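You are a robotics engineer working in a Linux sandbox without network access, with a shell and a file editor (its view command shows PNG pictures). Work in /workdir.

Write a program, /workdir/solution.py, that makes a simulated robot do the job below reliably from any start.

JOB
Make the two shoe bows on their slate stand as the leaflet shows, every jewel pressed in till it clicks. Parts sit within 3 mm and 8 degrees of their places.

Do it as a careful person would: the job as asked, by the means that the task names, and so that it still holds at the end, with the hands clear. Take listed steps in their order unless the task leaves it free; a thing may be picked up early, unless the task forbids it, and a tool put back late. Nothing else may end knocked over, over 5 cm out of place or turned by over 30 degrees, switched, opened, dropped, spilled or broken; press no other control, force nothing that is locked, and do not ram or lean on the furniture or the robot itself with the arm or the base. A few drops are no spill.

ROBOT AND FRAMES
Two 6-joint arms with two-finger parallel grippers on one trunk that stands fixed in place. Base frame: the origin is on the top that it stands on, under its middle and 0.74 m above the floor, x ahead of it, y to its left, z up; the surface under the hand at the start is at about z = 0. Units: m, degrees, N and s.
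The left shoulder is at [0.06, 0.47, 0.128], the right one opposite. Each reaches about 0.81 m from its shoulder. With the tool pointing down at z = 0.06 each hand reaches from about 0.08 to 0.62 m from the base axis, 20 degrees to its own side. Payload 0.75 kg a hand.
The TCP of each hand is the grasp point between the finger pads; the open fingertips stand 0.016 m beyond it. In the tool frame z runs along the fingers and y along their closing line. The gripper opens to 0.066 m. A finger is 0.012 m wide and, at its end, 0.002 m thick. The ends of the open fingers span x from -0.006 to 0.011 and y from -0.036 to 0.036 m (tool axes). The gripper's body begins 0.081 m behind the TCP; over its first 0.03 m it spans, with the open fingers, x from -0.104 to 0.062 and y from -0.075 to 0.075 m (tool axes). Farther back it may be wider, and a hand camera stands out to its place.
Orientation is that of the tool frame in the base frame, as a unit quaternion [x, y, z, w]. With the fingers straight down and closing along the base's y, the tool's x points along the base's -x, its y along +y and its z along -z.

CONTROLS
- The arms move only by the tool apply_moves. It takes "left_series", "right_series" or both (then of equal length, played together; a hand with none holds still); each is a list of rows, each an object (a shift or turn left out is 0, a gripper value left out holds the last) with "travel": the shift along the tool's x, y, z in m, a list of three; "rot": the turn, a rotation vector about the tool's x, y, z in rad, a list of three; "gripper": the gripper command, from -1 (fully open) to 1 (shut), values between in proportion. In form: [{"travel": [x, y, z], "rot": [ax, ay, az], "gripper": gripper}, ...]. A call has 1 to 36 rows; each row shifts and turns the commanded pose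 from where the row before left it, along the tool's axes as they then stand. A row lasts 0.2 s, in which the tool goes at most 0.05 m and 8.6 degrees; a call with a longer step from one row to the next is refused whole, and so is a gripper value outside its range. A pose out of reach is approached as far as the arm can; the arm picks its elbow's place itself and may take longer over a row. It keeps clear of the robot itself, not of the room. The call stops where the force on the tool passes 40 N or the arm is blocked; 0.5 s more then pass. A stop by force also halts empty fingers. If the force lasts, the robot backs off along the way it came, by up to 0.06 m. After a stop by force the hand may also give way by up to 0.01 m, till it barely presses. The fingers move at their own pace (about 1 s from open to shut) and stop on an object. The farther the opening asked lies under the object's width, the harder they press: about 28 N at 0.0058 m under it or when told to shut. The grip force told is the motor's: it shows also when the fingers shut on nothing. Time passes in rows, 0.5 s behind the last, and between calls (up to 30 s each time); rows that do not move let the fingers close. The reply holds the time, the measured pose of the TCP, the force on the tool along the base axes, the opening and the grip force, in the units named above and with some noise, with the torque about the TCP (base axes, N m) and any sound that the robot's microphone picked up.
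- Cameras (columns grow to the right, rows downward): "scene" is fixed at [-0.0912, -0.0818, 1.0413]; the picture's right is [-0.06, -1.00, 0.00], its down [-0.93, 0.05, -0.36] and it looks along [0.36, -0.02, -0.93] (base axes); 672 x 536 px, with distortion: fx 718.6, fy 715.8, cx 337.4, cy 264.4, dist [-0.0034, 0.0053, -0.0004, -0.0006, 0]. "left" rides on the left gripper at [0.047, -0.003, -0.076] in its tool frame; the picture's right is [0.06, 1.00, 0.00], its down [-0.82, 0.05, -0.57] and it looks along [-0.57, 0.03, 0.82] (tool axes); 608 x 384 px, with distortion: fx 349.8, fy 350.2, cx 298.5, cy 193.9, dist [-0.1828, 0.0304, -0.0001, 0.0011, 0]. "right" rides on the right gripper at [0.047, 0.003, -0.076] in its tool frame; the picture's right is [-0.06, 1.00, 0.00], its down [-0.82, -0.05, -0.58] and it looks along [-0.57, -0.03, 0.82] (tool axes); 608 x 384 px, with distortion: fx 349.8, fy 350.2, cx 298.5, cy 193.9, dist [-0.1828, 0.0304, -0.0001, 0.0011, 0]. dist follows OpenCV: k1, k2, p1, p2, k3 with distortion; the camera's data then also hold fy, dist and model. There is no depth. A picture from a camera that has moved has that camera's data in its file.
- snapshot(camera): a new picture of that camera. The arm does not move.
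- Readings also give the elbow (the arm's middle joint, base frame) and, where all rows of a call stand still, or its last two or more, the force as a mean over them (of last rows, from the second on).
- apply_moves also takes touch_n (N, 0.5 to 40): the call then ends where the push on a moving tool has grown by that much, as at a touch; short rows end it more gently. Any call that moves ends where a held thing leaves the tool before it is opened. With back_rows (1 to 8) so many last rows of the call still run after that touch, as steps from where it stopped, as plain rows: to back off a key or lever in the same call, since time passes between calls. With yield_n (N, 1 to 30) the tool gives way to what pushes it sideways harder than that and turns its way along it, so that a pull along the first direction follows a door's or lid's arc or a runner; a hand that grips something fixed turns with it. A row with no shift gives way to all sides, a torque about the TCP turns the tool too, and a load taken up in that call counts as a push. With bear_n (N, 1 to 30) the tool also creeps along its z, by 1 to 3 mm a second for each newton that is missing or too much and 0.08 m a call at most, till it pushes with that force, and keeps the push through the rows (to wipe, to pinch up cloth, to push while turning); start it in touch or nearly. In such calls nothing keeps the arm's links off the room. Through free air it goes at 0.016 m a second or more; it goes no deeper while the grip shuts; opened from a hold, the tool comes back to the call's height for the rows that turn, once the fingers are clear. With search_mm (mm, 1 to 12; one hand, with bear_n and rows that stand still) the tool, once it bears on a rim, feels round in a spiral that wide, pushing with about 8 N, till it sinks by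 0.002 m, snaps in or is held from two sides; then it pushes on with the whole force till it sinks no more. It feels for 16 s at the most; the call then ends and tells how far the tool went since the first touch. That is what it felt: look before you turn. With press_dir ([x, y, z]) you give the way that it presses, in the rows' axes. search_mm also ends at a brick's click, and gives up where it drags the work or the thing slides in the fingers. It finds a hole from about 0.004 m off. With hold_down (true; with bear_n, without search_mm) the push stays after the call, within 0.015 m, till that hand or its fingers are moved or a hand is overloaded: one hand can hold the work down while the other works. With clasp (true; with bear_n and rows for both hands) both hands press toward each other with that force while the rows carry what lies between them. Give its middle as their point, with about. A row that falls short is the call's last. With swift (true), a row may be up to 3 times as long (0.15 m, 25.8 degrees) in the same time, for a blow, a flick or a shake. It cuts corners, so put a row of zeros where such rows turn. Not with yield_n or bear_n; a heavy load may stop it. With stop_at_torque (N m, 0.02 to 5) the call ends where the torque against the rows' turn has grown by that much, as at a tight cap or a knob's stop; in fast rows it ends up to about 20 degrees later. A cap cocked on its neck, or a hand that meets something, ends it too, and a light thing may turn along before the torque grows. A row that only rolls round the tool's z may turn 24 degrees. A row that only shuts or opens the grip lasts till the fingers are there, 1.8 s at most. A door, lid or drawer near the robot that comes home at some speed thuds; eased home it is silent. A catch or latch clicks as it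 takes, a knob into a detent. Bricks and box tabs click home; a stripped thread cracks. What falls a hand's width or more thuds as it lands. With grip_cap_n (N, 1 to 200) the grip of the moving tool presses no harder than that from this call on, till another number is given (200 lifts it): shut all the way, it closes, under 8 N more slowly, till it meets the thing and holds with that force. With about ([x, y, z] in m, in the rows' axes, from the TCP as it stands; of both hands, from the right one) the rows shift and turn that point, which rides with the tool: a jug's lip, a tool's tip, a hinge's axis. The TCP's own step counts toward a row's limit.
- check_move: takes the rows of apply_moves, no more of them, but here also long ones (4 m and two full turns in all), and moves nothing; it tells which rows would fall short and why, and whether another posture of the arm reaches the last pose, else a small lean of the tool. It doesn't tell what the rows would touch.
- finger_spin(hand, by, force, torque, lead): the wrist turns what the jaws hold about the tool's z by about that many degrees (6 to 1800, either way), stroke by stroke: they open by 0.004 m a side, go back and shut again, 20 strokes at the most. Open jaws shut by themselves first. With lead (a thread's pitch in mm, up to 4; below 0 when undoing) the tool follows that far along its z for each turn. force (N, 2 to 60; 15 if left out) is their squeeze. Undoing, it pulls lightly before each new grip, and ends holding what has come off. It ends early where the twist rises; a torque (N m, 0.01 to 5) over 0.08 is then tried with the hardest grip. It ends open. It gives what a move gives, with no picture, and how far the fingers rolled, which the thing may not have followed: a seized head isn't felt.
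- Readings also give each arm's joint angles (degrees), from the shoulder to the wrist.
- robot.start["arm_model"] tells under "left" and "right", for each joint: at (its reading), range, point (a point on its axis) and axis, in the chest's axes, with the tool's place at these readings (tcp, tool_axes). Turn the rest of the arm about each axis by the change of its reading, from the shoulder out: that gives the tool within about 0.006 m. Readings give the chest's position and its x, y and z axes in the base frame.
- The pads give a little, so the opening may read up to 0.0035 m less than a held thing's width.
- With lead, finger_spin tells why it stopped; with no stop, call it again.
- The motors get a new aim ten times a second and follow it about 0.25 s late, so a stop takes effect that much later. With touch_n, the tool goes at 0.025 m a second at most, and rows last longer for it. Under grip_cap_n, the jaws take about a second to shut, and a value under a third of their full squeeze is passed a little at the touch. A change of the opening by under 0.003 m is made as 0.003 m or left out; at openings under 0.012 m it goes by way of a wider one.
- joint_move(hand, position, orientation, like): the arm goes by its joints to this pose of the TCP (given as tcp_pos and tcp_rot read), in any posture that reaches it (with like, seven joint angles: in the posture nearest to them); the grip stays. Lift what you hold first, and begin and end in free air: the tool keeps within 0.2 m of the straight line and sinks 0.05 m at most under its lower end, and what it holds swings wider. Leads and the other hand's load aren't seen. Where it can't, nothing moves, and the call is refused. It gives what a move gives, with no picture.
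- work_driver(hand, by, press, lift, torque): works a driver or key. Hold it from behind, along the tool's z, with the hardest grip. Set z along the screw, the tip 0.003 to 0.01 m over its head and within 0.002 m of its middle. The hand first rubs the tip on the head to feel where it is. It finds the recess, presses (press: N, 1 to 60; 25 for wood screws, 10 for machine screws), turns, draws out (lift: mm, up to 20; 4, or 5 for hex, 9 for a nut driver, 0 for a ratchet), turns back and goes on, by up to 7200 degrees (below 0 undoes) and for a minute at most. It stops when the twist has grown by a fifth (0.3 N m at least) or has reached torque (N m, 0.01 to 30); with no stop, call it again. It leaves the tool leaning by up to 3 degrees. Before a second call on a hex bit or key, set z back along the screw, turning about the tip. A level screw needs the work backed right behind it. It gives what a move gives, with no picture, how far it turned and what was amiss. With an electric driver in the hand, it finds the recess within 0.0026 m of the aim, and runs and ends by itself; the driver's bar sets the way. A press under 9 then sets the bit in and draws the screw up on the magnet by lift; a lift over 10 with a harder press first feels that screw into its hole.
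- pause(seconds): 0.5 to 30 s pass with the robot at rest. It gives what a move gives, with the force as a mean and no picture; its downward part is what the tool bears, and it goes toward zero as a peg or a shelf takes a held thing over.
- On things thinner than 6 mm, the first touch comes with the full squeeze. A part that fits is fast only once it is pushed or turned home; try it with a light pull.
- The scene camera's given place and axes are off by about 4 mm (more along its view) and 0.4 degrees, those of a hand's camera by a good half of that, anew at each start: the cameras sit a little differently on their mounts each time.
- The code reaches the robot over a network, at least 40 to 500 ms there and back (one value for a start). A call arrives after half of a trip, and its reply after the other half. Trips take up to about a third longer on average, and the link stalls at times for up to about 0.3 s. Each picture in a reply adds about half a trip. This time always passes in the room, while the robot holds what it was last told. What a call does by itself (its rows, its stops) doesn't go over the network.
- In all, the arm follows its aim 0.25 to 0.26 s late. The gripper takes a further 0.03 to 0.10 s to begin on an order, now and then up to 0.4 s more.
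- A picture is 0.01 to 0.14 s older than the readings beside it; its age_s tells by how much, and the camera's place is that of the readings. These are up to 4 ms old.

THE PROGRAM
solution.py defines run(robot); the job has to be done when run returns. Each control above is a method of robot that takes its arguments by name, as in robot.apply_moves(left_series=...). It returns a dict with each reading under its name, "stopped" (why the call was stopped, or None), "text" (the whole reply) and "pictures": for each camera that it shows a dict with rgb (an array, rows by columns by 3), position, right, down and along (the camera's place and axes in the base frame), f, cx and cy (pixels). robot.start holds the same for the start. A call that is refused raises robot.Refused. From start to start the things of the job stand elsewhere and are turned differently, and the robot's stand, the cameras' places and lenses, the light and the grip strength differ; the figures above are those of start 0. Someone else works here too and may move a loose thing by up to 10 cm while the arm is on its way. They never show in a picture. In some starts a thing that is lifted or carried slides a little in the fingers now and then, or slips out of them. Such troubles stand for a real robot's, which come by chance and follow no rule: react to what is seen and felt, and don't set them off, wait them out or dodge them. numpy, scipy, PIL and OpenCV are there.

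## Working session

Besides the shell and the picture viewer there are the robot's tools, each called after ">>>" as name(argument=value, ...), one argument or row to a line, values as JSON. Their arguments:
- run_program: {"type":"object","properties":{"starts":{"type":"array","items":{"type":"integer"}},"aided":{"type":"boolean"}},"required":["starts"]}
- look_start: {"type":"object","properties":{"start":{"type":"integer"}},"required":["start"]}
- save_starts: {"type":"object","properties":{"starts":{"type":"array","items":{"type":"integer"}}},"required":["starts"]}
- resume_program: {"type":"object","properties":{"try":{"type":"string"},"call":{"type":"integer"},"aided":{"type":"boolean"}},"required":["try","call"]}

Start 0 reads:
time_s: 0.0
left_tcp_pos: [0.3214, 0.1456, 0.2451]
left_tcp_rot: [0.002, 1.0, 0.006, -0.004]
left_ft_force: [0.4, 0.4, -0.8]
left_wrist_torque: [-0.01, 0.04, 0.01]
left_width: 0.0659
left_grasp_force: 0.1
left_joint angles: [51.1, 12.2, 0.0, 70.9, 0.0, 97.8, 50.9]
left_elbow: [0.1359, 0.3748, 0.4089]
right_tcp_pos: [0.328, -0.1298, 0.2409]
right_tcp_rot: [-0.003, 1.0, -0.007, -0.005]
right_ft_force: [0.1, -0.1, -0.1]
right_wrist_torque: [0.07, -0.02, -0.01]
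right_width: 0.0659
right_grasp_force: 0.1
right_joint angles: [51.8, 15.9, 0.0, 66.4, 0.0, 98.8, 51.5]
right_elbow: [0.146, -0.3611, 0.4001]
chest position: [-0.0, -0.0, 0.1282]
chest axes: [[1.0, 0.0, 0.0], [0.0, 1.0, 0.0], [0.0, 0.0, 1.0]]
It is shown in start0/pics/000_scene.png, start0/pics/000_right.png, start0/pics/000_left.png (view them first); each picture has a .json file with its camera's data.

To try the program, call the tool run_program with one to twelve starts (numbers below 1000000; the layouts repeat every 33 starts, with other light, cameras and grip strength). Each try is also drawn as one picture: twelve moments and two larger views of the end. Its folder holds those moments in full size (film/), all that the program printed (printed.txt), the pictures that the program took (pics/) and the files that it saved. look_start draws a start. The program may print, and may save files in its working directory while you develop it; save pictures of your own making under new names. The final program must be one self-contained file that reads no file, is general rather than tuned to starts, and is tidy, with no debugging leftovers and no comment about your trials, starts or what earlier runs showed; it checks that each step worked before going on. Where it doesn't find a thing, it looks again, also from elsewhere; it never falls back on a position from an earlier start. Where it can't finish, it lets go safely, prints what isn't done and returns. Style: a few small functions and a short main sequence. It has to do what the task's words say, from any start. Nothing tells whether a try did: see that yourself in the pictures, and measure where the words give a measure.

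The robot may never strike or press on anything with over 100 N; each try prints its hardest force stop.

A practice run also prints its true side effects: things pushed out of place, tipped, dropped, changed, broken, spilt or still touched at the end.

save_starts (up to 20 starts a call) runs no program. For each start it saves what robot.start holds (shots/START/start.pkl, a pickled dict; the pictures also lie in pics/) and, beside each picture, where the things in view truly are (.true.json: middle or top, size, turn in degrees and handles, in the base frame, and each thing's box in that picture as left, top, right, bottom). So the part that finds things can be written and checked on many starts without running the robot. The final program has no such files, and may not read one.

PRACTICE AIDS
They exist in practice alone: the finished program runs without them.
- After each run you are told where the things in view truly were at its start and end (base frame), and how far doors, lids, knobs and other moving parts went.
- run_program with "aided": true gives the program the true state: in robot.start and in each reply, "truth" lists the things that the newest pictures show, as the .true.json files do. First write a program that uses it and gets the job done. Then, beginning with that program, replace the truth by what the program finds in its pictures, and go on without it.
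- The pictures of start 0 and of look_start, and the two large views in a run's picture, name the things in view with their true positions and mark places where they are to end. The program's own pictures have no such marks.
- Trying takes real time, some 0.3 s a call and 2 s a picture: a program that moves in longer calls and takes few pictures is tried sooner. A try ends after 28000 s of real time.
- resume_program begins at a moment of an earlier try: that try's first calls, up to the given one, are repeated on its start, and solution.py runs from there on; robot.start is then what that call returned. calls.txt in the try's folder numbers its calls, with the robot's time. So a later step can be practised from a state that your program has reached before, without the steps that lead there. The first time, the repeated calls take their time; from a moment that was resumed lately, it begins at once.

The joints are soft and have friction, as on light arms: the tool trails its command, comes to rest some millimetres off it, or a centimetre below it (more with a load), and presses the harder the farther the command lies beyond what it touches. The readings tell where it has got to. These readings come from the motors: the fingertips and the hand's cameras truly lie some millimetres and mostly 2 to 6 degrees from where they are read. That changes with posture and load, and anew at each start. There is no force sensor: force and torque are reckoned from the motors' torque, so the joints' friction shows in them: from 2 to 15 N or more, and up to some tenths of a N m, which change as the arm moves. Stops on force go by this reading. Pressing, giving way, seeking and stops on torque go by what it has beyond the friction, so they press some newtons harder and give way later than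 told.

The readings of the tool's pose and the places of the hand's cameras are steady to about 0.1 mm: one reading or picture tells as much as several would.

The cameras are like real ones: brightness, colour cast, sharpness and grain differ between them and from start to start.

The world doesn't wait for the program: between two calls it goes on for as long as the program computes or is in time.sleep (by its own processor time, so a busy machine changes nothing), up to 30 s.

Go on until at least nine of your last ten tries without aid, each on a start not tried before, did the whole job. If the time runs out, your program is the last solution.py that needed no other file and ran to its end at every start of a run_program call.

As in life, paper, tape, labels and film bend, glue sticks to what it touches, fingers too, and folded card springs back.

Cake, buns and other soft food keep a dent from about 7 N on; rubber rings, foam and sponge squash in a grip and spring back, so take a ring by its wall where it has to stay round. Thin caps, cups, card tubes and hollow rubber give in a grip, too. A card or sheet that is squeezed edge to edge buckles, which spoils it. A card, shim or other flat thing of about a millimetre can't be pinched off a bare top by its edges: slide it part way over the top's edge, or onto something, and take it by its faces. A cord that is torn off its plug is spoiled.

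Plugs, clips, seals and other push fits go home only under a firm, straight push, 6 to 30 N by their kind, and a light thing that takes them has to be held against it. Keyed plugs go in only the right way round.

```bash
cd /workdir; ls -laR . | head -50; cat start0/pics/*.json; nproc; python3 -V
```

```text
.:
total 16
drwxr-xr-x  4 agent agent 4096 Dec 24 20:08 .
drwxr-xr-x 22 root  root  4096 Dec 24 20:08 ..
drwxr-xr-x  2 agent agent 4096 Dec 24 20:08 pics
drwxr-xr-x  3 agent agent 4096 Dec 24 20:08 start0

./pics:
total 8
drwxr-xr-x 2 agent agent 4096 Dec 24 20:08 .
drwxr-xr-x 4 agent agent 4096 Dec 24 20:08 ..

./start0:
total 12
drwxr-xr-x 3 agent agent 4096 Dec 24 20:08 .
drwxr-xr-x 4 agent agent 4096 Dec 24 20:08 ..
drwxr-xr-x 2 agent agent 4096 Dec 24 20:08 pics

./start0/pics:
total 1120
drwxr-xr-x 2 agent agent   4096 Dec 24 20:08 .
drwxr-xr-x 3 agent agent   4096 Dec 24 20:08 ..
-rw-r--r-- 1 agent agent    274 Jan  1  1970 000_left.json
-rw-r--r-- 1 agent agent 286747 Jan  1  1970 000_left.png
-rw-r--r-- 1 agent agent    279 Jan  1  1970 000_right.json
-rw-r--r-- 1 agent agent 379081 Jan  1  1970 000_right.png
-rw-r--r-- 1 agent agent    280 Jan  1  1970 000_scene.json
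-rw-r--r-- 1 agent agent 451176 Jan  1  1970 000_scene.png
{"position": [0.276, 0.1412, 0.3201], "right": [-0.0567, 0.9984, 0.0122], "down": [0.8231, 0.0399, 0.5664], "along": [0.565, 0.0421, -0.824], "f": 349.8, "cx": 298.5, "cy": 193.9, "fy": 350.2, "dist": [-0.1828, 0.0304, -0.0001, 0.0011, 0], "model": "radial", "age_s": 0.035}{"position": [0.2821, -0.1257, 0.3167], "right": [0.0543, 0.9984, -0.0152], "down": [0.8237, -0.0362, 0.5659], "along": [0.5644, -0.0432, -0.8244], "f": 349.8, "cx": 298.5, "cy": 193.9, "fy": 350.2, "dist": [-0.1828, 0.0304, -0.0001, 0.0011, 0], "model": "radial", "age_s": 0.04}{"position": [-0.0912, -0.0818, 1.0413], "right": [-0.0559, -0.9984, 0.0], "down": [-0.933, 0.0523, -0.3561], "along": [0.3555, -0.0199, -0.9344], "f": 718.6, "cx": 337.4, "cy": 264.4, "fy": 715.8, "dist": [-0.0034, 0.0053, -0.0004, -0.0006, 0], "model": "radial", "age_s": 0.021}2
Python 3.13.15
```

View /workdir/start0/pics/000_scene.png

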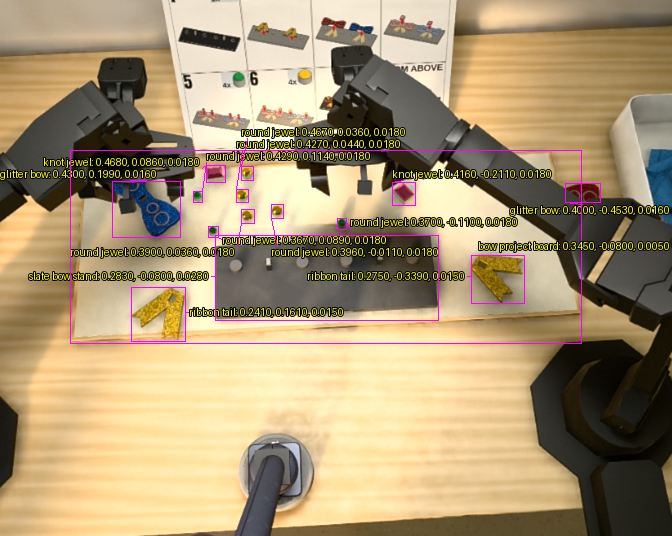

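View /workdir/start0/pics/000_right.png

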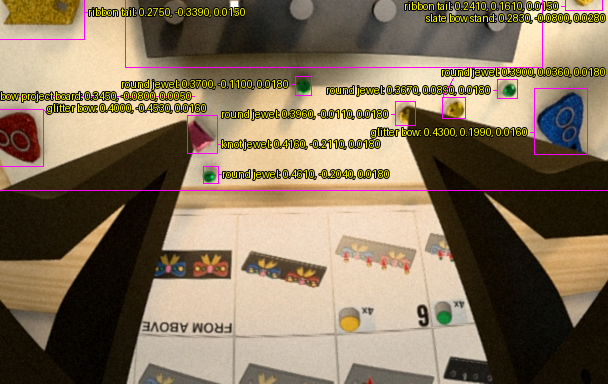

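View /workdir/start0/pics/000_left.png

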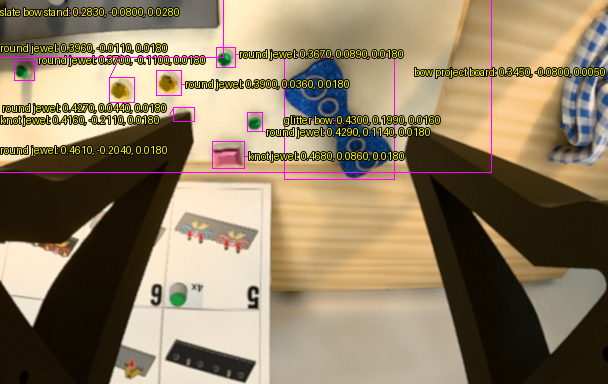

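>>> save_starts(
  starts=[0,1,2,3,4,5,6,7,8,9,10,11,12,13,14,15,16,17,18,19],
)

```text
shots/0: start.pkl, pics/000_scene.true.json, pics/000_right.true.json, pics/000_left.true.json
shots/1: start.pkl, pics/000_scene.true.json, pics/000_right.true.json, pics/000_left.true.json
shots/2: start.pkl, pics/000_scene.true.json, pics/000_right.true.json, pics/000_left.true.json
shots/3: start.pkl, pics/000_scene.true.json, pics/000_right.true.json, pics/000_left.true.json
shots/4: start.pkl, pics/000_scene.true.json, pics/000_right.true.json, pics/000_left.true.json
shots/5: start.pkl, pics/000_scene.true.json, pics/000_right.true.json, pics/000_left.true.json
shots/6: start.pkl, pics/000_scene.true.json, pics/000_right.true.json, pics/000_left.true.json
shots/7: start.pkl, pics/000_scene.true.json, pics/000_right.true.json, pics/000_left.true.json
shots/8: start.pkl, pics/000_scene.true.json, pics/000_right.true.json, pics/000_left.true.json
shots/9: start.pkl, pics/000_scene.true.json, pics/000_right.true.json, pics/000_left.true.json
shots/10: start.pkl, pics/000_scene.true.json, pics/000_right.true.json, pics/000_left.true.json
shots/11: start.pkl, pics/000_scene.true.json, pics/000_right.true.json, pics/000_left.true.json
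shots/12: start.pkl, pics/000_scene.true.json, pics/000_right.true.json, pics/000_left.true.json
shots/13: start.pkl, pics/000_scene.true.json, pics/000_right.true.json, pics/000_left.true.json
shots/14: start.pkl, pics/000_scene.true.json, pics/000_right.true.json, pics/000_left.true.json
shots/15: start.pkl, pics/000_scene.true.json, pics/000_right.true.json, pics/000_left.true.json
shots/16: start.pkl, pics/000_scene.true.json, pics/000_right.true.json, pics/000_left.true.json
shots/17: start.pkl, pics/000_scene.true.json, pics/000_right.true.json, pics/000_left.true.json
shots/18: start.pkl, pics/000_scene.true.json, pics/000_right.true.json, pics/000_left.true.json
shots/19: start.pkl, pics/000_scene.true.json, pics/000_right.true.json, pics/000_left.true.json
```

>>> look_start(
  start=1,
)

```text
time_s: 0.0
left_tcp_pos: [0.3018, 0.2897, 0.3383]
left_tcp_rot: [0.001, 1.0, 0.003, -0.005]
left_ft_force: [-0.1, 0.6, -0.6]
left_wrist_torque: [0.0, 0.0, -0.01]
left_width: 0.0661
left_grasp_force: 0.0
left_joint angles: [36.7, -6.9, 0.0, 76.4, 0.1, 111.2, 36.6]
left_elbow: [0.079, 0.4561, 0.4328]
right_tcp_pos: [0.2882, -0.0104, 0.2195]
right_tcp_rot: [-0.002, 1.0, -0.009, -0.005]
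right_ft_force: [0.3, 0.5, 0.4]
right_wrist_torque: [0.0, 0.0, 0.0]
right_width: 0.0661
right_grasp_force: 0.1
right_joint angles: [63.6, 37.8, 0.0, 34.6, 0.0, 108.7, 63.3]
right_elbow: [0.1629, -0.2631, 0.3289]
chest position: [-0.0001, -0.0, 0.128]
chest axes: [[1.0, 0.0, 0.0], [0.0, 1.0, 0.0], [0.0, 0.0, 1.0]]
pictures: runs/002_start1/pics/000_scene.png, runs/002_start1/pics/000_right.png, runs/002_start1/pics/000_left.png
```

```bash
cd /workdir; ls -R shots/0 runs; cat shots/0/pics/000_scene.true.json; echo; python3 -c "
import pickle
d=pickle.load(open('shots/0/start.pkl','rb'))
for k,v in d.items():
    if k=='pictures':
        for c,p in v.items(): print(c,{a:(b if a!='rgb' else b.shape) for a,b in p.items()})
    else: print(k,repr(v))
"
```

```text
runs:
002_start1

runs/002_start1:
pics

runs/002_start1/pics:
000_left.json
000_left.png
000_right.json
000_right.png
000_scene.json
000_scene.png

shots/0:
pics
start.pkl

shots/0/pics:
000_left.json
000_left.png
000_left.true.json
000_right.json
000_right.png
000_right.true.json
000_scene.json
000_scene.png
000_scene.true.json
{"time_s": 0.0, "things": [{"name": "ribbon tail", "centre": [0.241, 0.161, 0.015], "size": [0.08, 0.073, 0.009], "yaw": -121.0, "tilt": 0, "foot_top_z": [0.01, 0.019], "box": [131, 287, 185, 341]}, {"name": "glitter bow", "centre": [0.4, -0.453, 0.016], "size": [0.133, 0.056, 0.012], "yaw": -102.0, "tilt": 0, "foot_top_z": [0.01, 0.022], "box": [565, 183, 600, 202]}, {"name": "ribbon tail", "centre": [0.275, -0.339, 0.015], "size": [0.08, 0.073, 0.009], "yaw": -32.0, "tilt": 0, "foot_top_z": [0.01, 0.019], "box": [471, 255, 524, 303]}, {"name": "glitter bow", "centre": [0.43, 0.199, 0.016], "size": [0.133, 0.056, 0.012], "yaw": 38.0, "tilt": 0, "foot_top_z": [0.01, 0.022], "box": [112,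 181, 180, 237]}, {"name": "knot jewel", "centre": [0.468, 0.086, 0.018], "size": [0.022, 0.028, 0.016], "yaw": -174.0, "tilt": 0, "foot_top_z": [0.01, 0.026], "box": [206, 165, 225, 182]}, {"name": "knot jewel", "centre": [0.416, -0.211, 0.018], "size": [0.022, 0.028, 0.016], "yaw": -54.0, "tilt": 0, "foot_top_z": [0.01, 0.026], "box": [392, 182, 415, 205]}, {"name": "round jewel", "centre": [0.367, 0.089, 0.018], "size": [0.014, 0.014, 0.016], "yaw": 134.0, "tilt": 0, "foot_top_z": [0.01, 0.026], "box": [208, 226, 218, 237]}, {"name": "round jewel", "centre": [0.429, 0.114, 0.018], "size": [0.014, 0.014, 0.016], "yaw": 77.0, "tilt": 0, "foot_top_z": [0.01, 0.026], "box": [193, 191, 202, 202]}, {"name": "round jewel", "centre": [0.37, -0.11, 0.018], "size": [0.014, 0.014, 0.016], "yaw": 67.0, "tilt": 0, "foot_top_z": [0.01, 0.026], "box": [337, 218, 346, 229]}, {"name": "round jewel", "centre": [0.461, -0.204, 0.018], "size": [0.014, 0.014, 0.016], "yaw": -104.0, "tilt": 0, "foot_top_z": [0.01, 0.026]}, {"name": "round jewel", "centre": [0.427, 0.044, 0.018], "size": [0.019, 0.019, 0.016], "yaw": 133.0, "tilt": 0, "foot_top_z": [0.01, 0.026], "box": [236, 189, 248, 202]}, {"name": "round jewel", "centre": [0.396, -0.011, 0.018], "size": [0.019, 0.019, 0.016], "yaw": -54.0, "tilt": 0, "foot_top_z": [0.01, 0.026], "box": [271, 204, 283, 218]}, {"name": "round jewel", "centre": [0.467, 0.036, 0.018], "size": [0.019, 0.019, 0.016], "yaw": 44.0, "tilt": 0, "foot_top_z": [0.01, 0.026], "box": [241, 166, 253, 180]}, {"name": "round jewel", "centre": [0.39, 0.036, 0.018], "size": [0.019, 0.019, 0.016], "yaw": 90.0, "tilt": 0, "foot_top_z": [0.01, 0.026], "box": [241, 209, 254, 223]}, {"name": "slate bow stand", "centre": [0.283, -0.08, 0.028], "size": [0.33, 0.115, 0.036], "yaw":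 -90.0, "tilt": 0, "foot_top_z": [0.01, 0.046], "box": [215, 235, 438, 320]}, {"name": "bow project board", "centre": [0.345, -0.08, 0.005], "size": [0.76, 0.28, 0.01], "yaw": -90.0, "tilt": 0, "foot_top_z": [0.0, 0.01], "box": [70, 150, 581, 343]}]}
stopped None
text 'time_s: 0.0\nleft_tcp_pos: [0.3214, 0.1456, 0.2451]\nleft_tcp_rot: [0.002, 1.0, 0.006, -0.004]\nleft_ft_force: [0.4, 0.4, -0.8]\nleft_wrist_torque: [-0.01, 0.04, 0.01]\nleft_width: 0.0659\nleft_grasp_force: 0.1\nleft_joint angles: [51.1, 12.2, 0.0, 70.9, 0.0, 97.8, 50.9]\nleft_elbow: [0.1359, 0.3748, 0.4089]\nright_tcp_pos: [0.328, -0.1298, 0.2409]\nright_tcp_rot: [-0.003, 1.0, -0.007, -0.005]\nright_ft_force: [0.1, -0.1, -0.1]\nright_wrist_torque: [0.07, -0.02, -0.01]\nright_width: 0.0659\nright_grasp_force: 0.1\nright_joint angles: [51.8, 15.9, 0.0, 66.4, 0.0, 98.8, 51.5]\nright_elbow: [0.146, -0.3611, 0.4001]\nchest position: [-0.0, -0.0, 0.1282]\nchest axes: [[1.0, 0.0, 0.0], [0.0, 1.0, 0.0], [0.0, 0.0, 1.0]]'
time_s 0.0
left_tcp_pos [0.3214, 0.1456, 0.2451]
left_tcp_rot [0.002, 1.0, 0.006, -0.004]
left_ft_force [0.4, 0.4, -0.8]
left_wrist_torque [-0.01, 0.04, 0.01]
left_width 0.0659
left_grasp_force 0.1
left_joint angles [51.1, 12.2, 0.0, 70.9, 0.0, 97.8, 50.9]
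left_elbow [0.1359, 0.3748, 0.4089]
right_tcp_pos [0.328, -0.1298, 0.2409]
right_tcp_rot [-0.003, 1.0, -0.007, -0.005]
right_ft_force [0.1, -0.1, -0.1]
right_wrist_torque [0.07, -0.02, -0.01]
right_width 0.0659
right_grasp_force 0.1
right_joint angles [51.8, 15.9, 0.0, 66.4, 0.0, 98.8, 51.5]
right_elbow [0.146, -0.3611, 0.4001]
chest position [-0.0, -0.0, 0.1282]
chest axes [[1.0, 0.0, 0.0], [0.0, 1.0, 0.0], [0.0, 0.0, 1.0]]
scene {'position': array([-0.0912, -0.0818,  1.0413]), 'right': array([-0.0559, -0.9984,  0.    ]), 'down': array([-0.933 ,  0.0523, -0.3561]), 'along': array([ 0.3555, -0.0199, -0.9344]), 'f': 718.6, 'cx': 337.4, 'cy': 264.4, 'fy': 715.8, 'dist': array([-0.0034,  0.0053, -0.0004, -0.0006,  0.    ]), 'model': 'radial', 'age_s': 0.021, 'rgb': (536, 672, 3)}
right {'position': array([ 0.2821, -0.1257,  0.3167]), 'right': array([ 0.0543,  0.9984, -0.0152]), 'down': array([ 0.8237, -0.0362,  0.5659]), 'along': array([ 0.5644, -0.0432, -0.8244]), 'f': 349.8, 'cx': 298.5, 'cy': 193.9, 'fy': 350.2, 'dist': array([-1.828e-01,  3.040e-02, -1.000e-04,  1.100e-03,  0.000e+00]), 'model': 'radial', 'age_s': 0.04, 'rgb': (384, 608, 3)}
left {'position': array([0.276 , 0.1412, 0.3201]), 'right': array([-0.0567,  0.9984,  0.0122]), 'down': array([0.8231, 0.0399, 0.5664]), 'along': array([ 0.565 ,  0.0421, -0.824 ]), 'f': 349.8, 'cx': 298.5, 'cy': 193.9, 'fy': 350.2, 'dist': array([-1.828e-01,  3.040e-02, -1.000e-04,  1.100e-03,  0.000e+00]), 'model': 'radial', 'age_s': 0.035, 'rgb': (384, 608, 3)}
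arm_model {'left': {'at': [51.12, 12.23, 0.0, 70.86, 0.02, 97.81, 50.86], 'range': [[-175.0, 175.0], [-104.0, 70.0], [0.0, 0.0], [2.0, 178.0], [-175.0, 175.0], [-105.0, 126.0], [-175.0, 175.0]], 'point': [[0.06, 0.47, -0.048], [0.06, 0.47, 0.0], [0.06, 0.47, 0.0], [0.1364, 0.3752, 0.2806], [0.261, 0.2206, 0.3047], [0.3233, 0.1434, 0.3167], [0.3223, 0.1446, 0.2119]], 'axis': [[0.0, 0.0, -1.0], [0.7785, 0.6276, 0.0], [0.0, 0.0, 0.0], [0.7785, 0.6276, 0.0], [-0.6231, 0.7729, -0.1202], [0.7785, 0.6276, -0.0004], [0.0102, -0.012, 0.9999]], 'slides': [False, False, False, False, False, False, False], 'tcp': [0.3214, 0.1457, 0.117], 'tool_axes': [[-0.9999, 0.0038, 0.0094], [0.0039, 0.9999, 0.0119], [-0.0094, 0.012, -0.9999]]}, 'right': {'at': [51.8, 15.86, 0.0, 66.41, -0.01, 98.76, 51.47], 'range': [[-175.0, 175.0], [-104.0, 70.0], [0.0, 0.0], [2.0, 178.0], [-175.0, 175.0], [-105.0, 126.0], [-175.0, 175.0]], 'point': [[0.06, -0.47, -0.048], [0.06, -0.47, 0.0], [0.06, -0.47, 0.0], [0.1461, -0.3605, 0.2723], [0.2687, -0.2048, 0.2992], [0.33, -0.1269, 0.3126], [0.3288, -0.1284, 0.2079]], 'axis': [[0.0, 0.0, 1.0], [-0.7858, 0.6184, 0.0], [0.0, 0.0, 0.0], [-0.7858, 0.6184, 0.0], [0.6128, 0.7787, 0.1344], [-0.7858, 0.6184, -0.0002], [-0.0111, -0.0143, -0.9998]], 'slides': [False, False, False, False, False, False, False], 'tcp': [0.3279, -0.1298, 0.1129], 'tool_axes': [[-0.9999, -0.0048, 0.0103], [-0.0049, 0.9999, -0.0143], [-0.0103, -0.0143, -0.9998]]}}
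```

View /workdir/runs/002_start1/pics/000_scene.png

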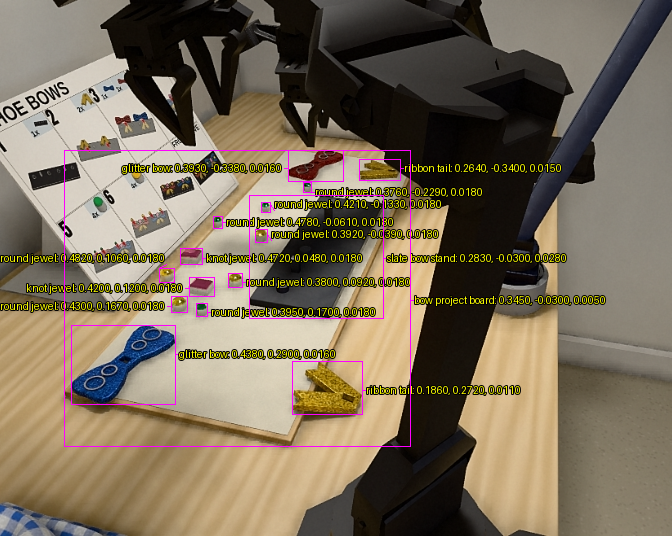

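```bash
cd /workdir; mkdir -p v; cat > mont.py <<'E'
import sys,cv2,numpy as np
def mont(files,cols,scale=1.0,out='v/m.png',labels=None):
    ims=[cv2.imread(f) if isinstance(f,str) else f for f in files]
    ims=[cv2.resize(i,None,fx=scale,fy=scale,interpolation=cv2.INTER_AREA if scale<1 else cv2.INTER_CUBIC) for i in ims]
    h=max(i.shape[0] for i in ims);w=max(i.shape[1] for i in ims)
    rows=(len(ims)+cols-1)//cols
    M=np.zeros((rows*h,cols*w,3),np.uint8)
    for k,i in enumerate(ims):
        r,c=divmod(k,cols);M[r*h:r*h+i.shape[0],c*w:c*w+i.shape[1]]=i
        lab=labels[k] if labels else (files[k].split('/')[-1] if isinstance(files[k],str) else str(k))
        cv2.putText(M,lab,(c*w+3,r*h+14),0,0.45,(255,0,255),1)
    cv2.imwrite(out,M)
if __name__=='__main__':
    mont(sys.argv[4:],int(sys.argv[2]),float(sys.argv[3]),sys.argv[1])
E
python3 -c "
from mont import *
mont([f'shots/{i}/pics/000_scene.png' for i in range(0,9)],3,0.9,'v/m1.png',[str(i) for i in range(9)])
mont([f'shots/{i}/pics/000_scene.png' for i in range(9,20)],4,0.7,'v/m2.png',[str(i) for i in range(9,20)])
"
python3 - <<'E'
import json,pickle
for i in range(20):
    d=pickle.load(open(f'shots/{i}/start.pkl','rb'))
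    print(i,d['left_tcp_pos'],d['right_tcp_pos'],d['pictures']['scene']['position'],d['pictures']['scene']['f'],d['pictures']['scene']['rgb'].shape,d['pictures']['left']['f'],d['pictures']['left']['rgb'].shape,d['chest position'], d['arm_model']['left']['point'][1])
    T={}
    for c in ['scene','left','right']:
        for t in json.load(open(f'shots/{i}/pics/000_{c}.true.json'))['things']:
            T[(t['name'],tuple(t['centre']))]=t
    for k,t in T.items():
        if 'round' not in k[0]: print('   ',t['name'],t['centre'],t['size'],t['yaw'],t['tilt'])
E
```

```text
0 [0.3214, 0.1456, 0.2451] [0.328, -0.1298, 0.2409] [-0.0912 -0.0818  1.0413] 718.6 (536, 672, 3) 349.8 (384, 608, 3) [-0.0, -0.0, 0.1282] [0.06, 0.47, 0.0]
    ribbon tail [0.241, 0.161, 0.015] [0.08, 0.073, 0.009] -121.0 0
    glitter bow [0.4, -0.453, 0.016] [0.133, 0.056, 0.012] -102.0 0
    ribbon tail [0.275, -0.339, 0.015] [0.08, 0.073, 0.009] -32.0 0
    glitter bow [0.43, 0.199, 0.016] [0.133, 0.056, 0.012] 38.0 0
    knot jewel [0.468, 0.086, 0.018] [0.022, 0.028, 0.016] -174.0 0
    knot jewel [0.416, -0.211, 0.018] [0.022, 0.028, 0.016] -54.0 0
    slate bow stand [0.283, -0.08, 0.028] [0.33, 0.115, 0.036] -90.0 0
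    bow project board [0.345, -0.08, 0.005] [0.76, 0.28, 0.01] -90.0 0
1 [0.3018, 0.2897, 0.3383] [0.2882, -0.0104, 0.2195] [0.0225 0.8004 0.5392] 649.5 (536, 672, 3) 349.8 (384, 608, 3) [-0.0001, -0.0, 0.128] [0.06, 0.47, 0.0]
    ribbon tail [0.186, 0.272, 0.011] [0.08, 0.073, 0.009] 87.0 10
    glitter bow [0.393, -0.338, 0.016] [0.133, 0.056, 0.012] -105.0 0
    ribbon tail [0.264, -0.34, 0.015] [0.08, 0.073, 0.009] 89.0 0
    glitter bow [0.438, 0.29, 0.016] [0.133, 0.056, 0.012] -101.0 0
    knot jewel [0.42, 0.12, 0.018] [0.022, 0.028, 0.016] -90.0 0
    knot jewel [0.472, 0.048, 0.018] [0.022, 0.028, 0.016] 96.0 0
    slate bow stand [0.283, -0.03, 0.028] [0.33, 0.115, 0.036] -90.0 0
    bow project board [0.345, -0.03, 0.005] [0.76, 0.28, 0.01] -90.0 0
2 [0.2837, 0.0504, 0.2683] [0.3608, -0.2093, 0.2215] [-0.3673  0.3767  0.6487] 718.6 (536, 672, 3) 349.8 (384, 608, 3) [-0.0001, 0.0001, 0.1281] [0.06, 0.47, 0.0]
    ribbon tail [0.175, 0.07, 0.009] [0.08, 0.073, 0.009] 31.0 11
    glitter bow [0.436, -0.54, 0.016] [0.133, 0.056, 0.012] -152.0 0
    ribbon tail [0.255, -0.457, 0.015] [0.08, 0.073, 0.009] -19.0 0
    glitter bow [0.48, 0.131, 0.016] [0.133, 0.056, 0.012] 142.0 0
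    knot jewel [0.407, -0.169, 0.018] [0.022, 0.028, 0.016] -164.0 0
    knot jewel [0.452, -0.331, 0.018] [0.022, 0.028, 0.016] 116.0 0
    bow project board [0.345, -0.18, 0.005] [0.76, 0.28, 0.01] -90.0 0
    slate bow stand [0.283, -0.18, 0.028] [0.33, 0.115, 0.036] -90.0 0
3 [0.3227, 0.1409, 0.2211] [0.3396, -0.0951, 0.2563] [-0.0098  0.838   0.3635] 718.6 (536, 672, 3) 349.8 (384, 608, 3) [0.0, -0.0002, 0.1281] [0.06, 0.47, 0.0]
    ribbon tail [0.24, 0.265, 0.015] [0.08, 0.073, 0.009] -171.0 0
    glitter bow [0.473, -0.387, 0.016] [0.133, 0.056, 0.012] -54.0 0
    ribbon tail [0.21, -0.37, 0.015] [0.08, 0.073, 0.009] 121.0 0
    glitter bow [0.411, 0.281, 0.016] [0.133, 0.056, 0.012] -23.0 0
    knot jewel [0.412, 0.051, 0.018] [0.022, 0.028, 0.016] -24.0 0
    knot jewel [0.495, -0.191, 0.014] [0.022, 0.028, 0.016] -87.0 29
    slate bow stand [0.283, -0.08, 0.028] [0.33, 0.115, 0.036] -90.0 0
    bow project board [0.345, -0.08, 0.005] [0.76, 0.28, 0.01] -90.0 0
4 [0.3299, 0.1232, 0.2213] [0.3308, -0.1227, 0.2212] [ 0.019  -0.6202  0.9134] 661.9 (536, 672, 3) 349.8 (384, 608, 3) [-0.0, -0.0, 0.1281] [0.06, 0.47, 0.0]
    ribbon tail [0.2, 0.166, 0.014] [0.08, 0.073, 0.009] -61.0 12
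    glitter bow [0.445, -0.366, 0.016] [0.133, 0.056, 0.012] -114.0 0
    ribbon tail [0.191, -0.319, 0.012] [0.08, 0.073, 0.009] -157.0 9
    glitter bow [0.354, 0.278, 0.016] [0.133, 0.056, 0.012] -55.0 0
    knot jewel [0.467, -0.259, 0.018] [0.022, 0.028, 0.016] 79.0 0
    slate bow stand [0.283, -0.08, 0.028] [0.33, 0.115, 0.036] -90.0 0
    bow project board [0.345, -0.08, 0.005] [0.76, 0.28, 0.01] -90.0 0
    bow leaflet [0.61, -0.08, 0.133] [0.42, 0.193, 0.265] -90.0 0
5 [0.372, 0.1881, 0.2209] [0.2709, -0.0995, 0.2687] [-0.319   0.425   0.6681] 718.6 (536, 672, 3) 349.8 (384, 608, 3) [0.0, -0.0001, 0.1279] [0.06, 0.47, 0.0]
    ribbon tail [0.196, 0.139, 0.013] [0.08, 0.073, 0.009] -28.0 10
    glitter bow [0.434, -0.463, 0.016] [0.133, 0.056, 0.012] -123.0 0
    ribbon tail [0.234, -0.472, 0.015] [0.08, 0.073, 0.009] 24.0 0
    glitter bow [0.457, 0.146, 0.016] [0.133, 0.056, 0.012] -128.0 0
    knot jewel [0.438, -0.21, 0.018] [0.022, 0.028, 0.016] 155.0 0
    knot jewel [0.443, -0.277, 0.018] [0.022, 0.028, 0.016] 54.0 0
    slate bow stand [0.283, -0.18, 0.028] [0.33, 0.115, 0.036] -90.0 0
    bow project board [0.345, -0.18, 0.005] [0.76, 0.28, 0.01] -90.0 0
6 [0.3161, 0.2731, 0.2679] [0.3462, -0.0657, 0.2199] [-0.2471  0.5049  0.8201] 686.8 (536, 672, 3) 349.8 (384, 608, 3) [-0.0, -0.0001, 0.128] [0.06, 0.47, 0.0]
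    ribbon tail [0.197, 0.321, 0.013] [0.08, 0.073, 0.009] -128.0 11
    glitter bow [0.444, -0.331, 0.016] [0.133, 0.056, 0.012] -169.0 0
    ribbon tail [0.291, -0.335, 0.015] [0.08, 0.073, 0.009] -85.0 0
    glitter bow [0.43, 0.315, 0.016] [0.133, 0.056, 0.012] -178.0 0
    knot jewel [0.466, 0.172, 0.018] [0.022, 0.028, 0.016] 118.0 0
    knot jewel [0.432, 0.01, 0.018] [0.022, 0.028, 0.016] -169.0 0
    slate bow stand [0.283, 0.02, 0.028] [0.33, 0.115, 0.036] -90.0 0
    bow project board [0.345, 0.02, 0.005] [0.76, 0.28, 0.01] -90.0 0
7 [0.3149, 0.1592, 0.2218] [0.3457, -0.0714, 0.2408] [0.0252 0.7904 0.4186] 718.6 (536, 672, 3) 349.8 (384, 608, 3) [0.0, 0.0001, 0.1279] [0.06, 0.47, 0.0]
    ribbon tail [0.24, 0.232, 0.015] [0.08, 0.073, 0.009] -95.0 0
    glitter bow [0.48, -0.363, 0.016] [0.133, 0.056, 0.012] 146.0 0
    ribbon tail [0.305, -0.327, 0.015] [0.08, 0.073, 0.009] 76.0 0
    glitter bow [0.365, 0.204, 0.016] [0.133, 0.056, 0.012] -29.0 0
    knot jewel [0.47, -0.075, 0.018] [0.022, 0.028, 0.016] -90.0 0
    knot jewel [0.506, -0.171, 0.011] [0.022, 0.028, 0.016] 1.0 129
    slate bow stand [0.283, -0.08, 0.028] [0.33, 0.115, 0.036] -90.0 0
    bow project board [0.345, -0.08, 0.005] [0.76, 0.28, 0.01] -90.0 0
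8 [0.2811, 0.2144, 0.3017] [0.2832, -0.0554, 0.2566] [-0.314   0.6387  0.4495] 718.6 (536, 672, 3) 349.8 (384, 608, 3) [-0.0, 0.0, 0.1279] [0.06, 0.47, 0.0]
    ribbon tail [0.241, 0.201, 0.015] [0.08, 0.073, 0.009] -158.0 0
    glitter bow [0.468, -0.334, 0.016] [0.133, 0.056, 0.012] 120.0 0
    ribbon tail [0.208, -0.249, 0.015] [0.08, 0.073, 0.009] 2.0 0
    glitter bow [0.394, 0.277, 0.016] [0.133, 0.056, 0.012] 12.0 0
    knot jewel [0.415, -0.062, 0.018] [0.022, 0.028, 0.016] 89.0 0
    knot jewel [0.459, -0.193, 0.018] [0.022, 0.028, 0.016] 159.0 0
    slate bow stand [0.283, -0.03, 0.028] [0.33, 0.115, 0.036] -90.0 0
    bow project board [0.345, -0.03, 0.005] [0.76, 0.28, 0.01] -90.0 0
9 [0.3984, 0.4458, 0.2563] [0.2894, 0.004, 0.2202] [-0.0015  0.6309  0.8605] 628.2 (536, 672, 3) 349.8 (384, 608, 3) [-0.0001, -0.0, 0.128] [0.06, 0.47, 0.0]
    ribbon tail [0.238, 0.369, 0.015] [0.08, 0.073, 0.009] -2.0 0
    glitter bow [0.411, -0.283, 0.016] [0.133, 0.056, 0.012] -54.0 0
    ribbon tail [0.208, -0.319, 0.015] [0.08, 0.073, 0.009] -97.0 0
    glitter bow [0.462, 0.377, 0.016] [0.133, 0.056, 0.012] 49.0 0
    knot jewel [0.407, 0.118, 0.018] [0.022, 0.028, 0.016] 13.0 0
    knot jewel [0.444, -0.133, 0.018] [0.022, 0.028, 0.016] -36.0 0
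    slate bow stand [0.283, 0.02, 0.028] [0.33, 0.115, 0.036] -90.0 0
    bow project board [0.345, 0.02, 0.005] [0.76, 0.28, 0.01] -90.0 0Traceback (most recent call last):
  File "<stdin>", line 10, in <module>
KeyError: 'size'
```

View /workdir/v/m1.png

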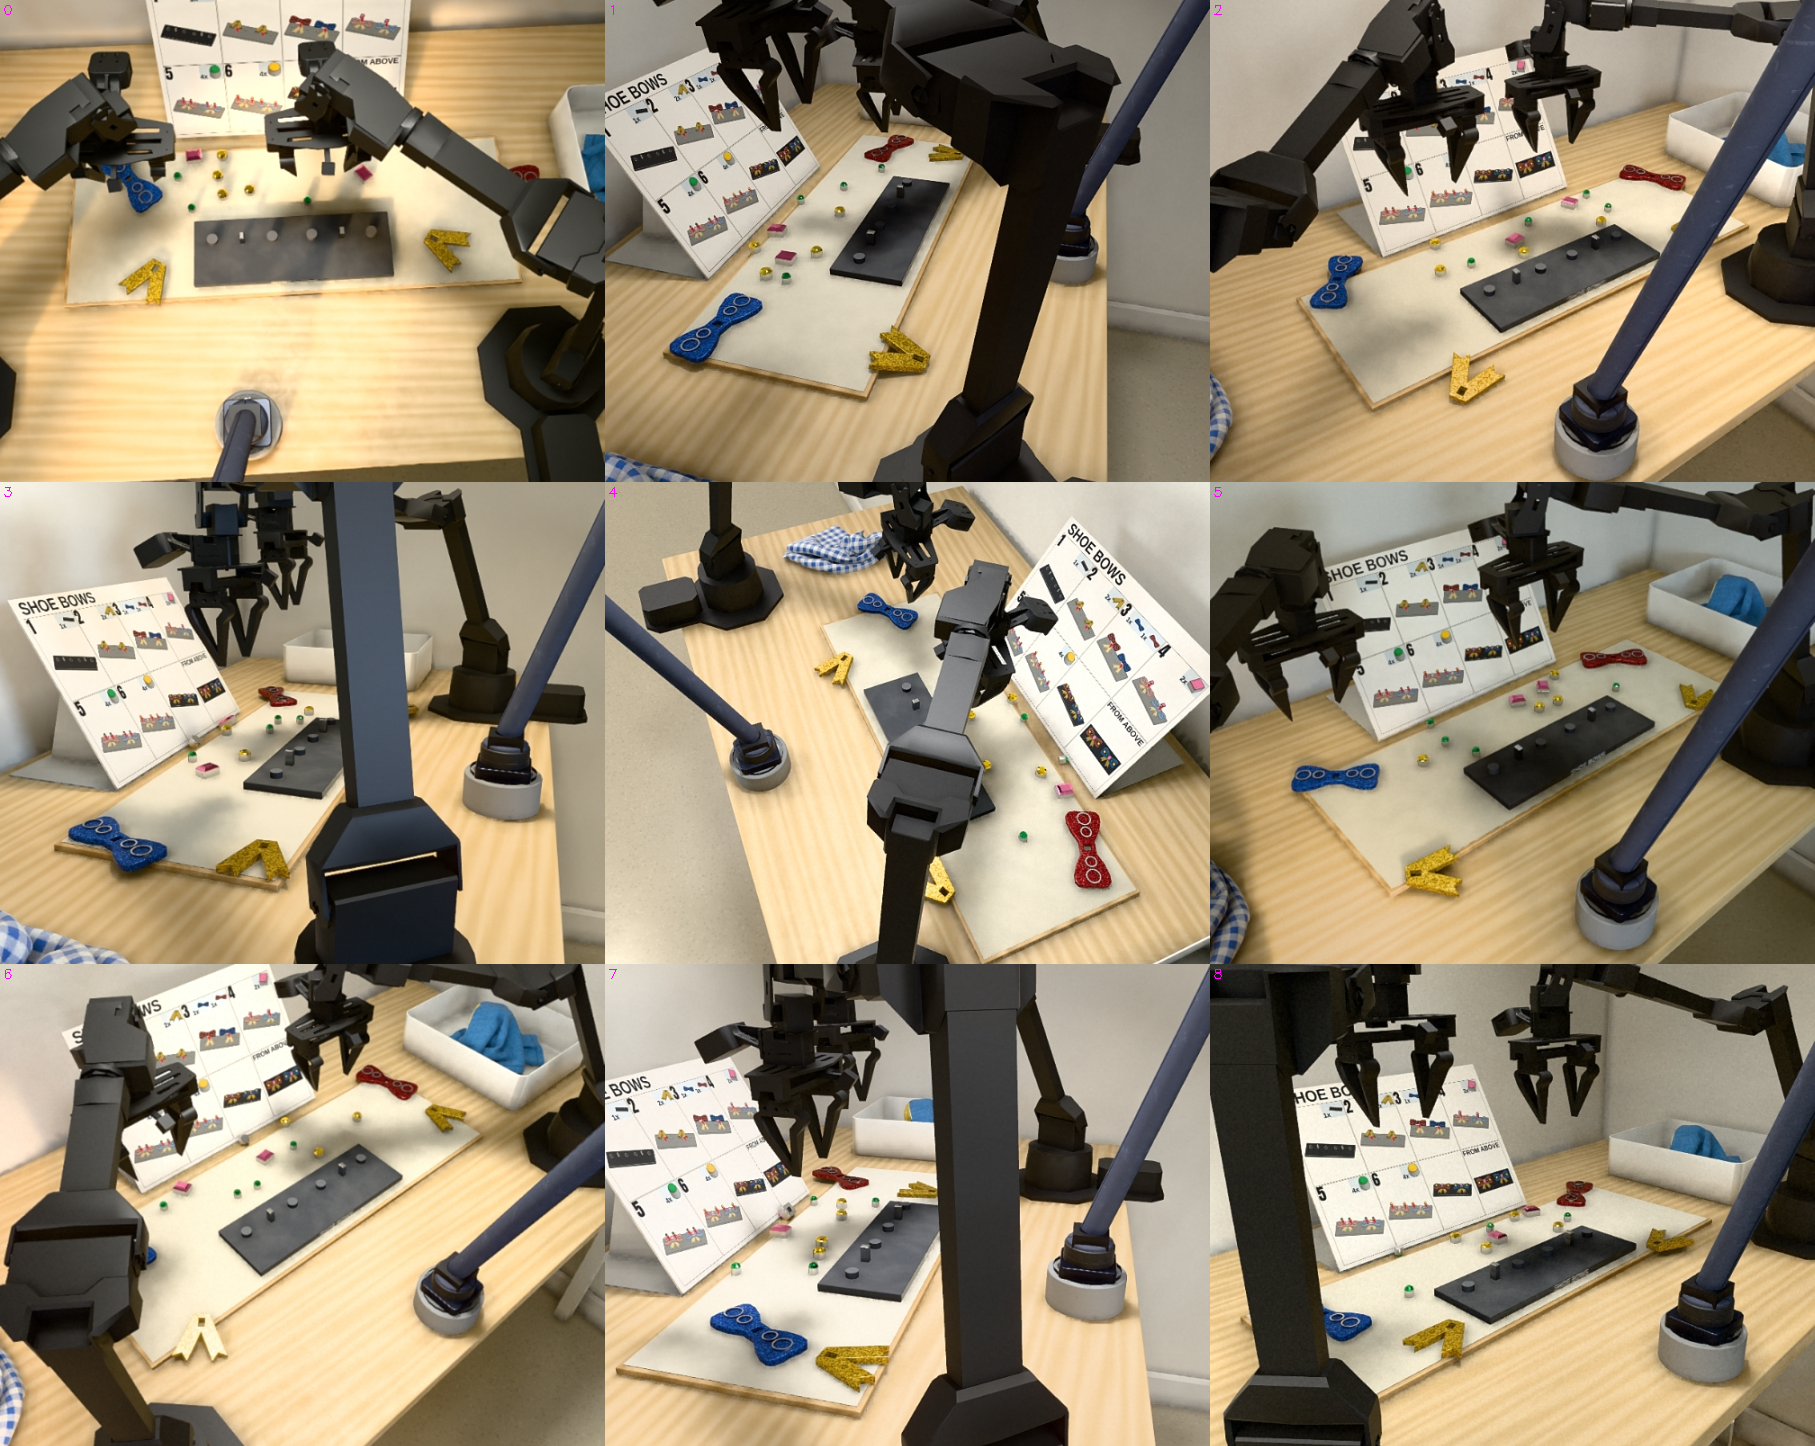

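View /workdir/v/m2.png

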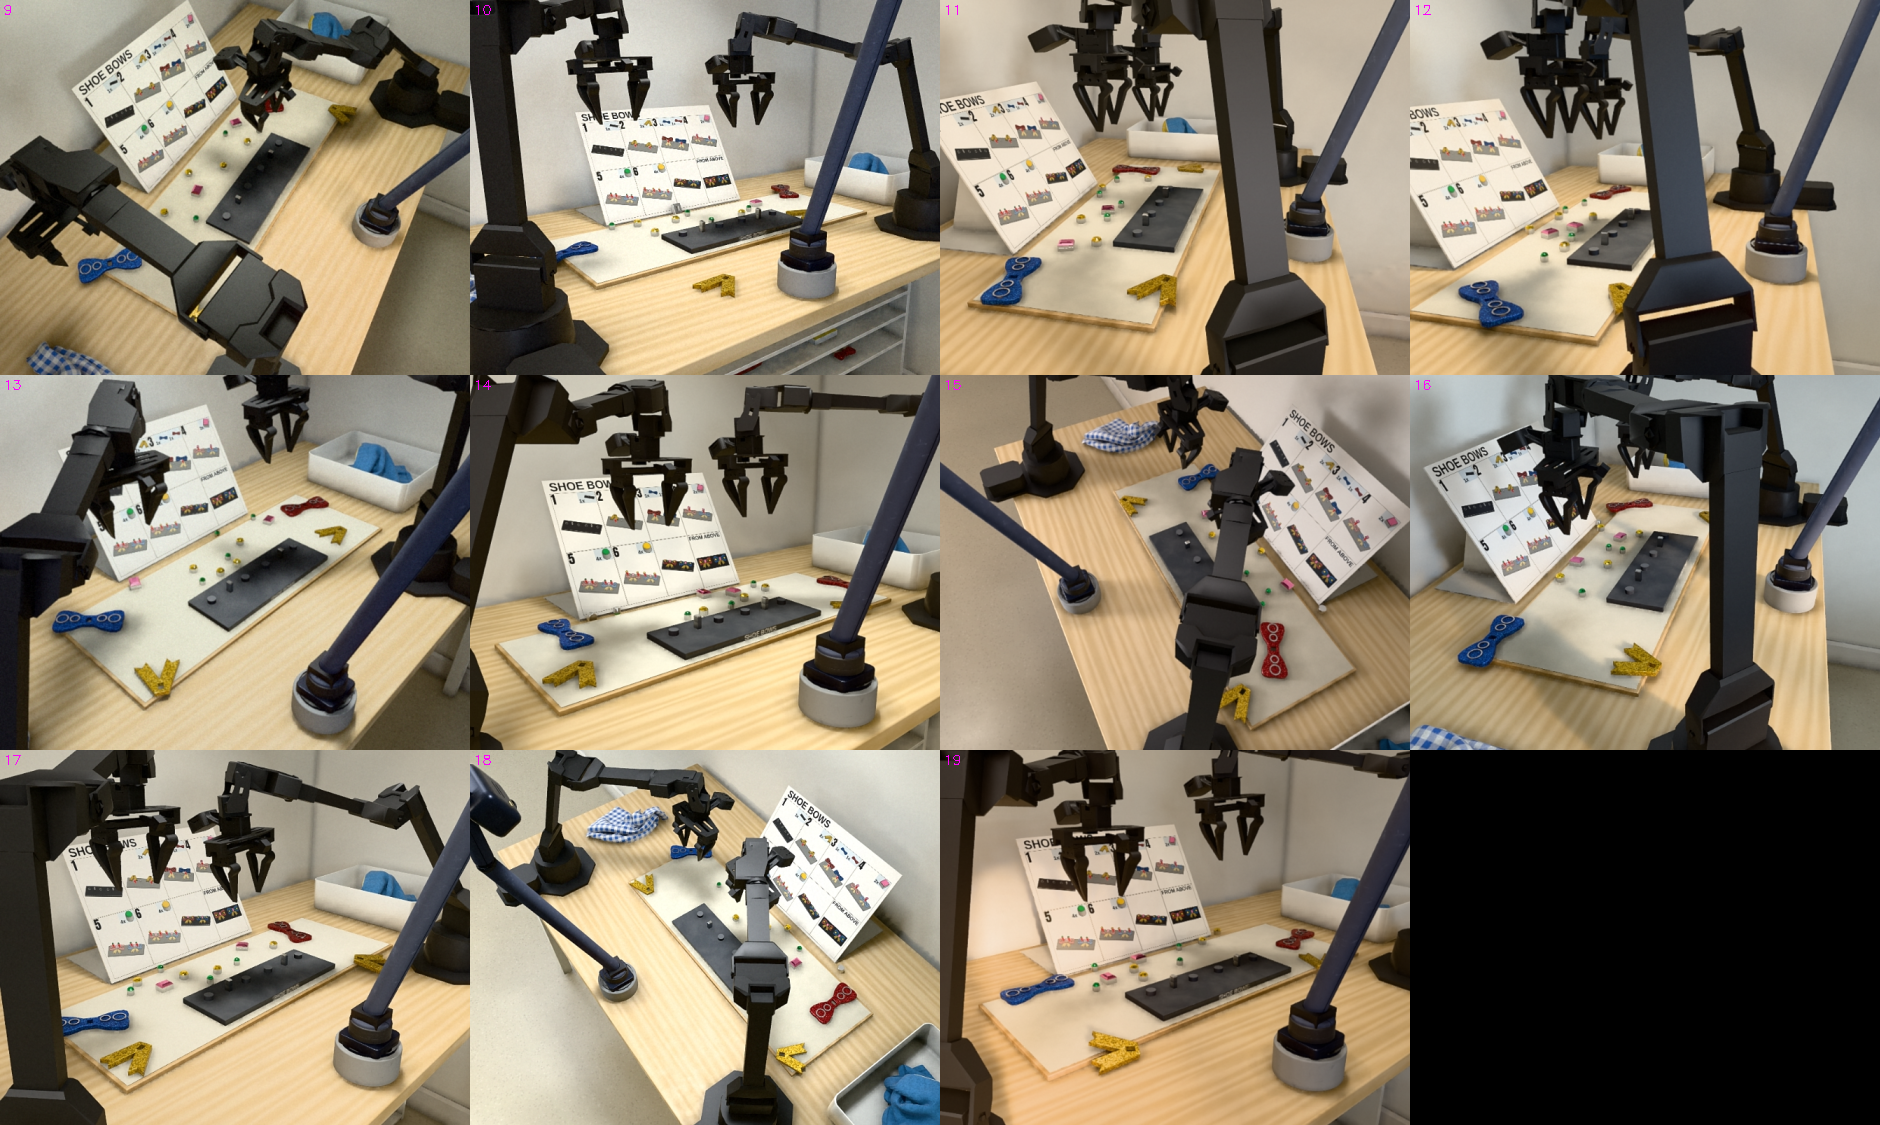

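>>> save_starts(
  starts=[20,21,22,23,24,25,26,27,28,29,30,31,32,33,34,35,36,37,38,39],
)

```text
shots/20: start.pkl, pics/000_scene.true.json, pics/000_right.true.json, pics/000_left.true.json
shots/21: start.pkl, pics/000_scene.true.json, pics/000_right.true.json, pics/000_left.true.json
shots/22: start.pkl, pics/000_scene.true.json, pics/000_right.true.json, pics/000_left.true.json
shots/23: start.pkl, pics/000_scene.true.json, pics/000_right.true.json, pics/000_left.true.json
shots/24: start.pkl, pics/000_scene.true.json, pics/000_right.true.json, pics/000_left.true.json
shots/25: start.pkl, pics/000_scene.true.json, pics/000_right.true.json, pics/000_left.true.json
shots/26: start.pkl, pics/000_scene.true.json, pics/000_right.true.json, pics/000_left.true.json
shots/27: start.pkl, pics/000_scene.true.json, pics/000_right.true.json, pics/000_left.true.json
shots/28: start.pkl, pics/000_scene.true.json, pics/000_right.true.json, pics/000_left.true.json
shots/29: start.pkl, pics/000_scene.true.json, pics/000_right.true.json, pics/000_left.true.json
shots/30: start.pkl, pics/000_scene.true.json, pics/000_right.true.json, pics/000_left.true.json
shots/31: start.pkl, pics/000_scene.true.json, pics/000_right.true.json, pics/000_left.true.json
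shots/32: start.pkl, pics/000_scene.true.json, pics/000_right.true.json, pics/000_left.true.json
shots/33: start.pkl, pics/000_scene.true.json, pics/000_right.true.json, pics/000_left.true.json
shots/34: start.pkl, pics/000_scene.true.json, pics/000_right.true.json, pics/000_left.true.json
shots/35: start.pkl, pics/000_scene.true.json, pics/000_right.true.json, pics/000_left.true.json
shots/36: start.pkl, pics/000_scene.true.json, pics/000_right.true.json, pics/000_left.true.json
shots/37: start.pkl, pics/000_scene.true.json, pics/000_right.true.json, pics/000_left.true.json
shots/38: start.pkl, pics/000_scene.true.json, pics/000_right.true.json, pics/000_left.true.json
shots/39: start.pkl, pics/000_scene.true.json, pics/000_right.true.json, pics/000_left.true.json
```

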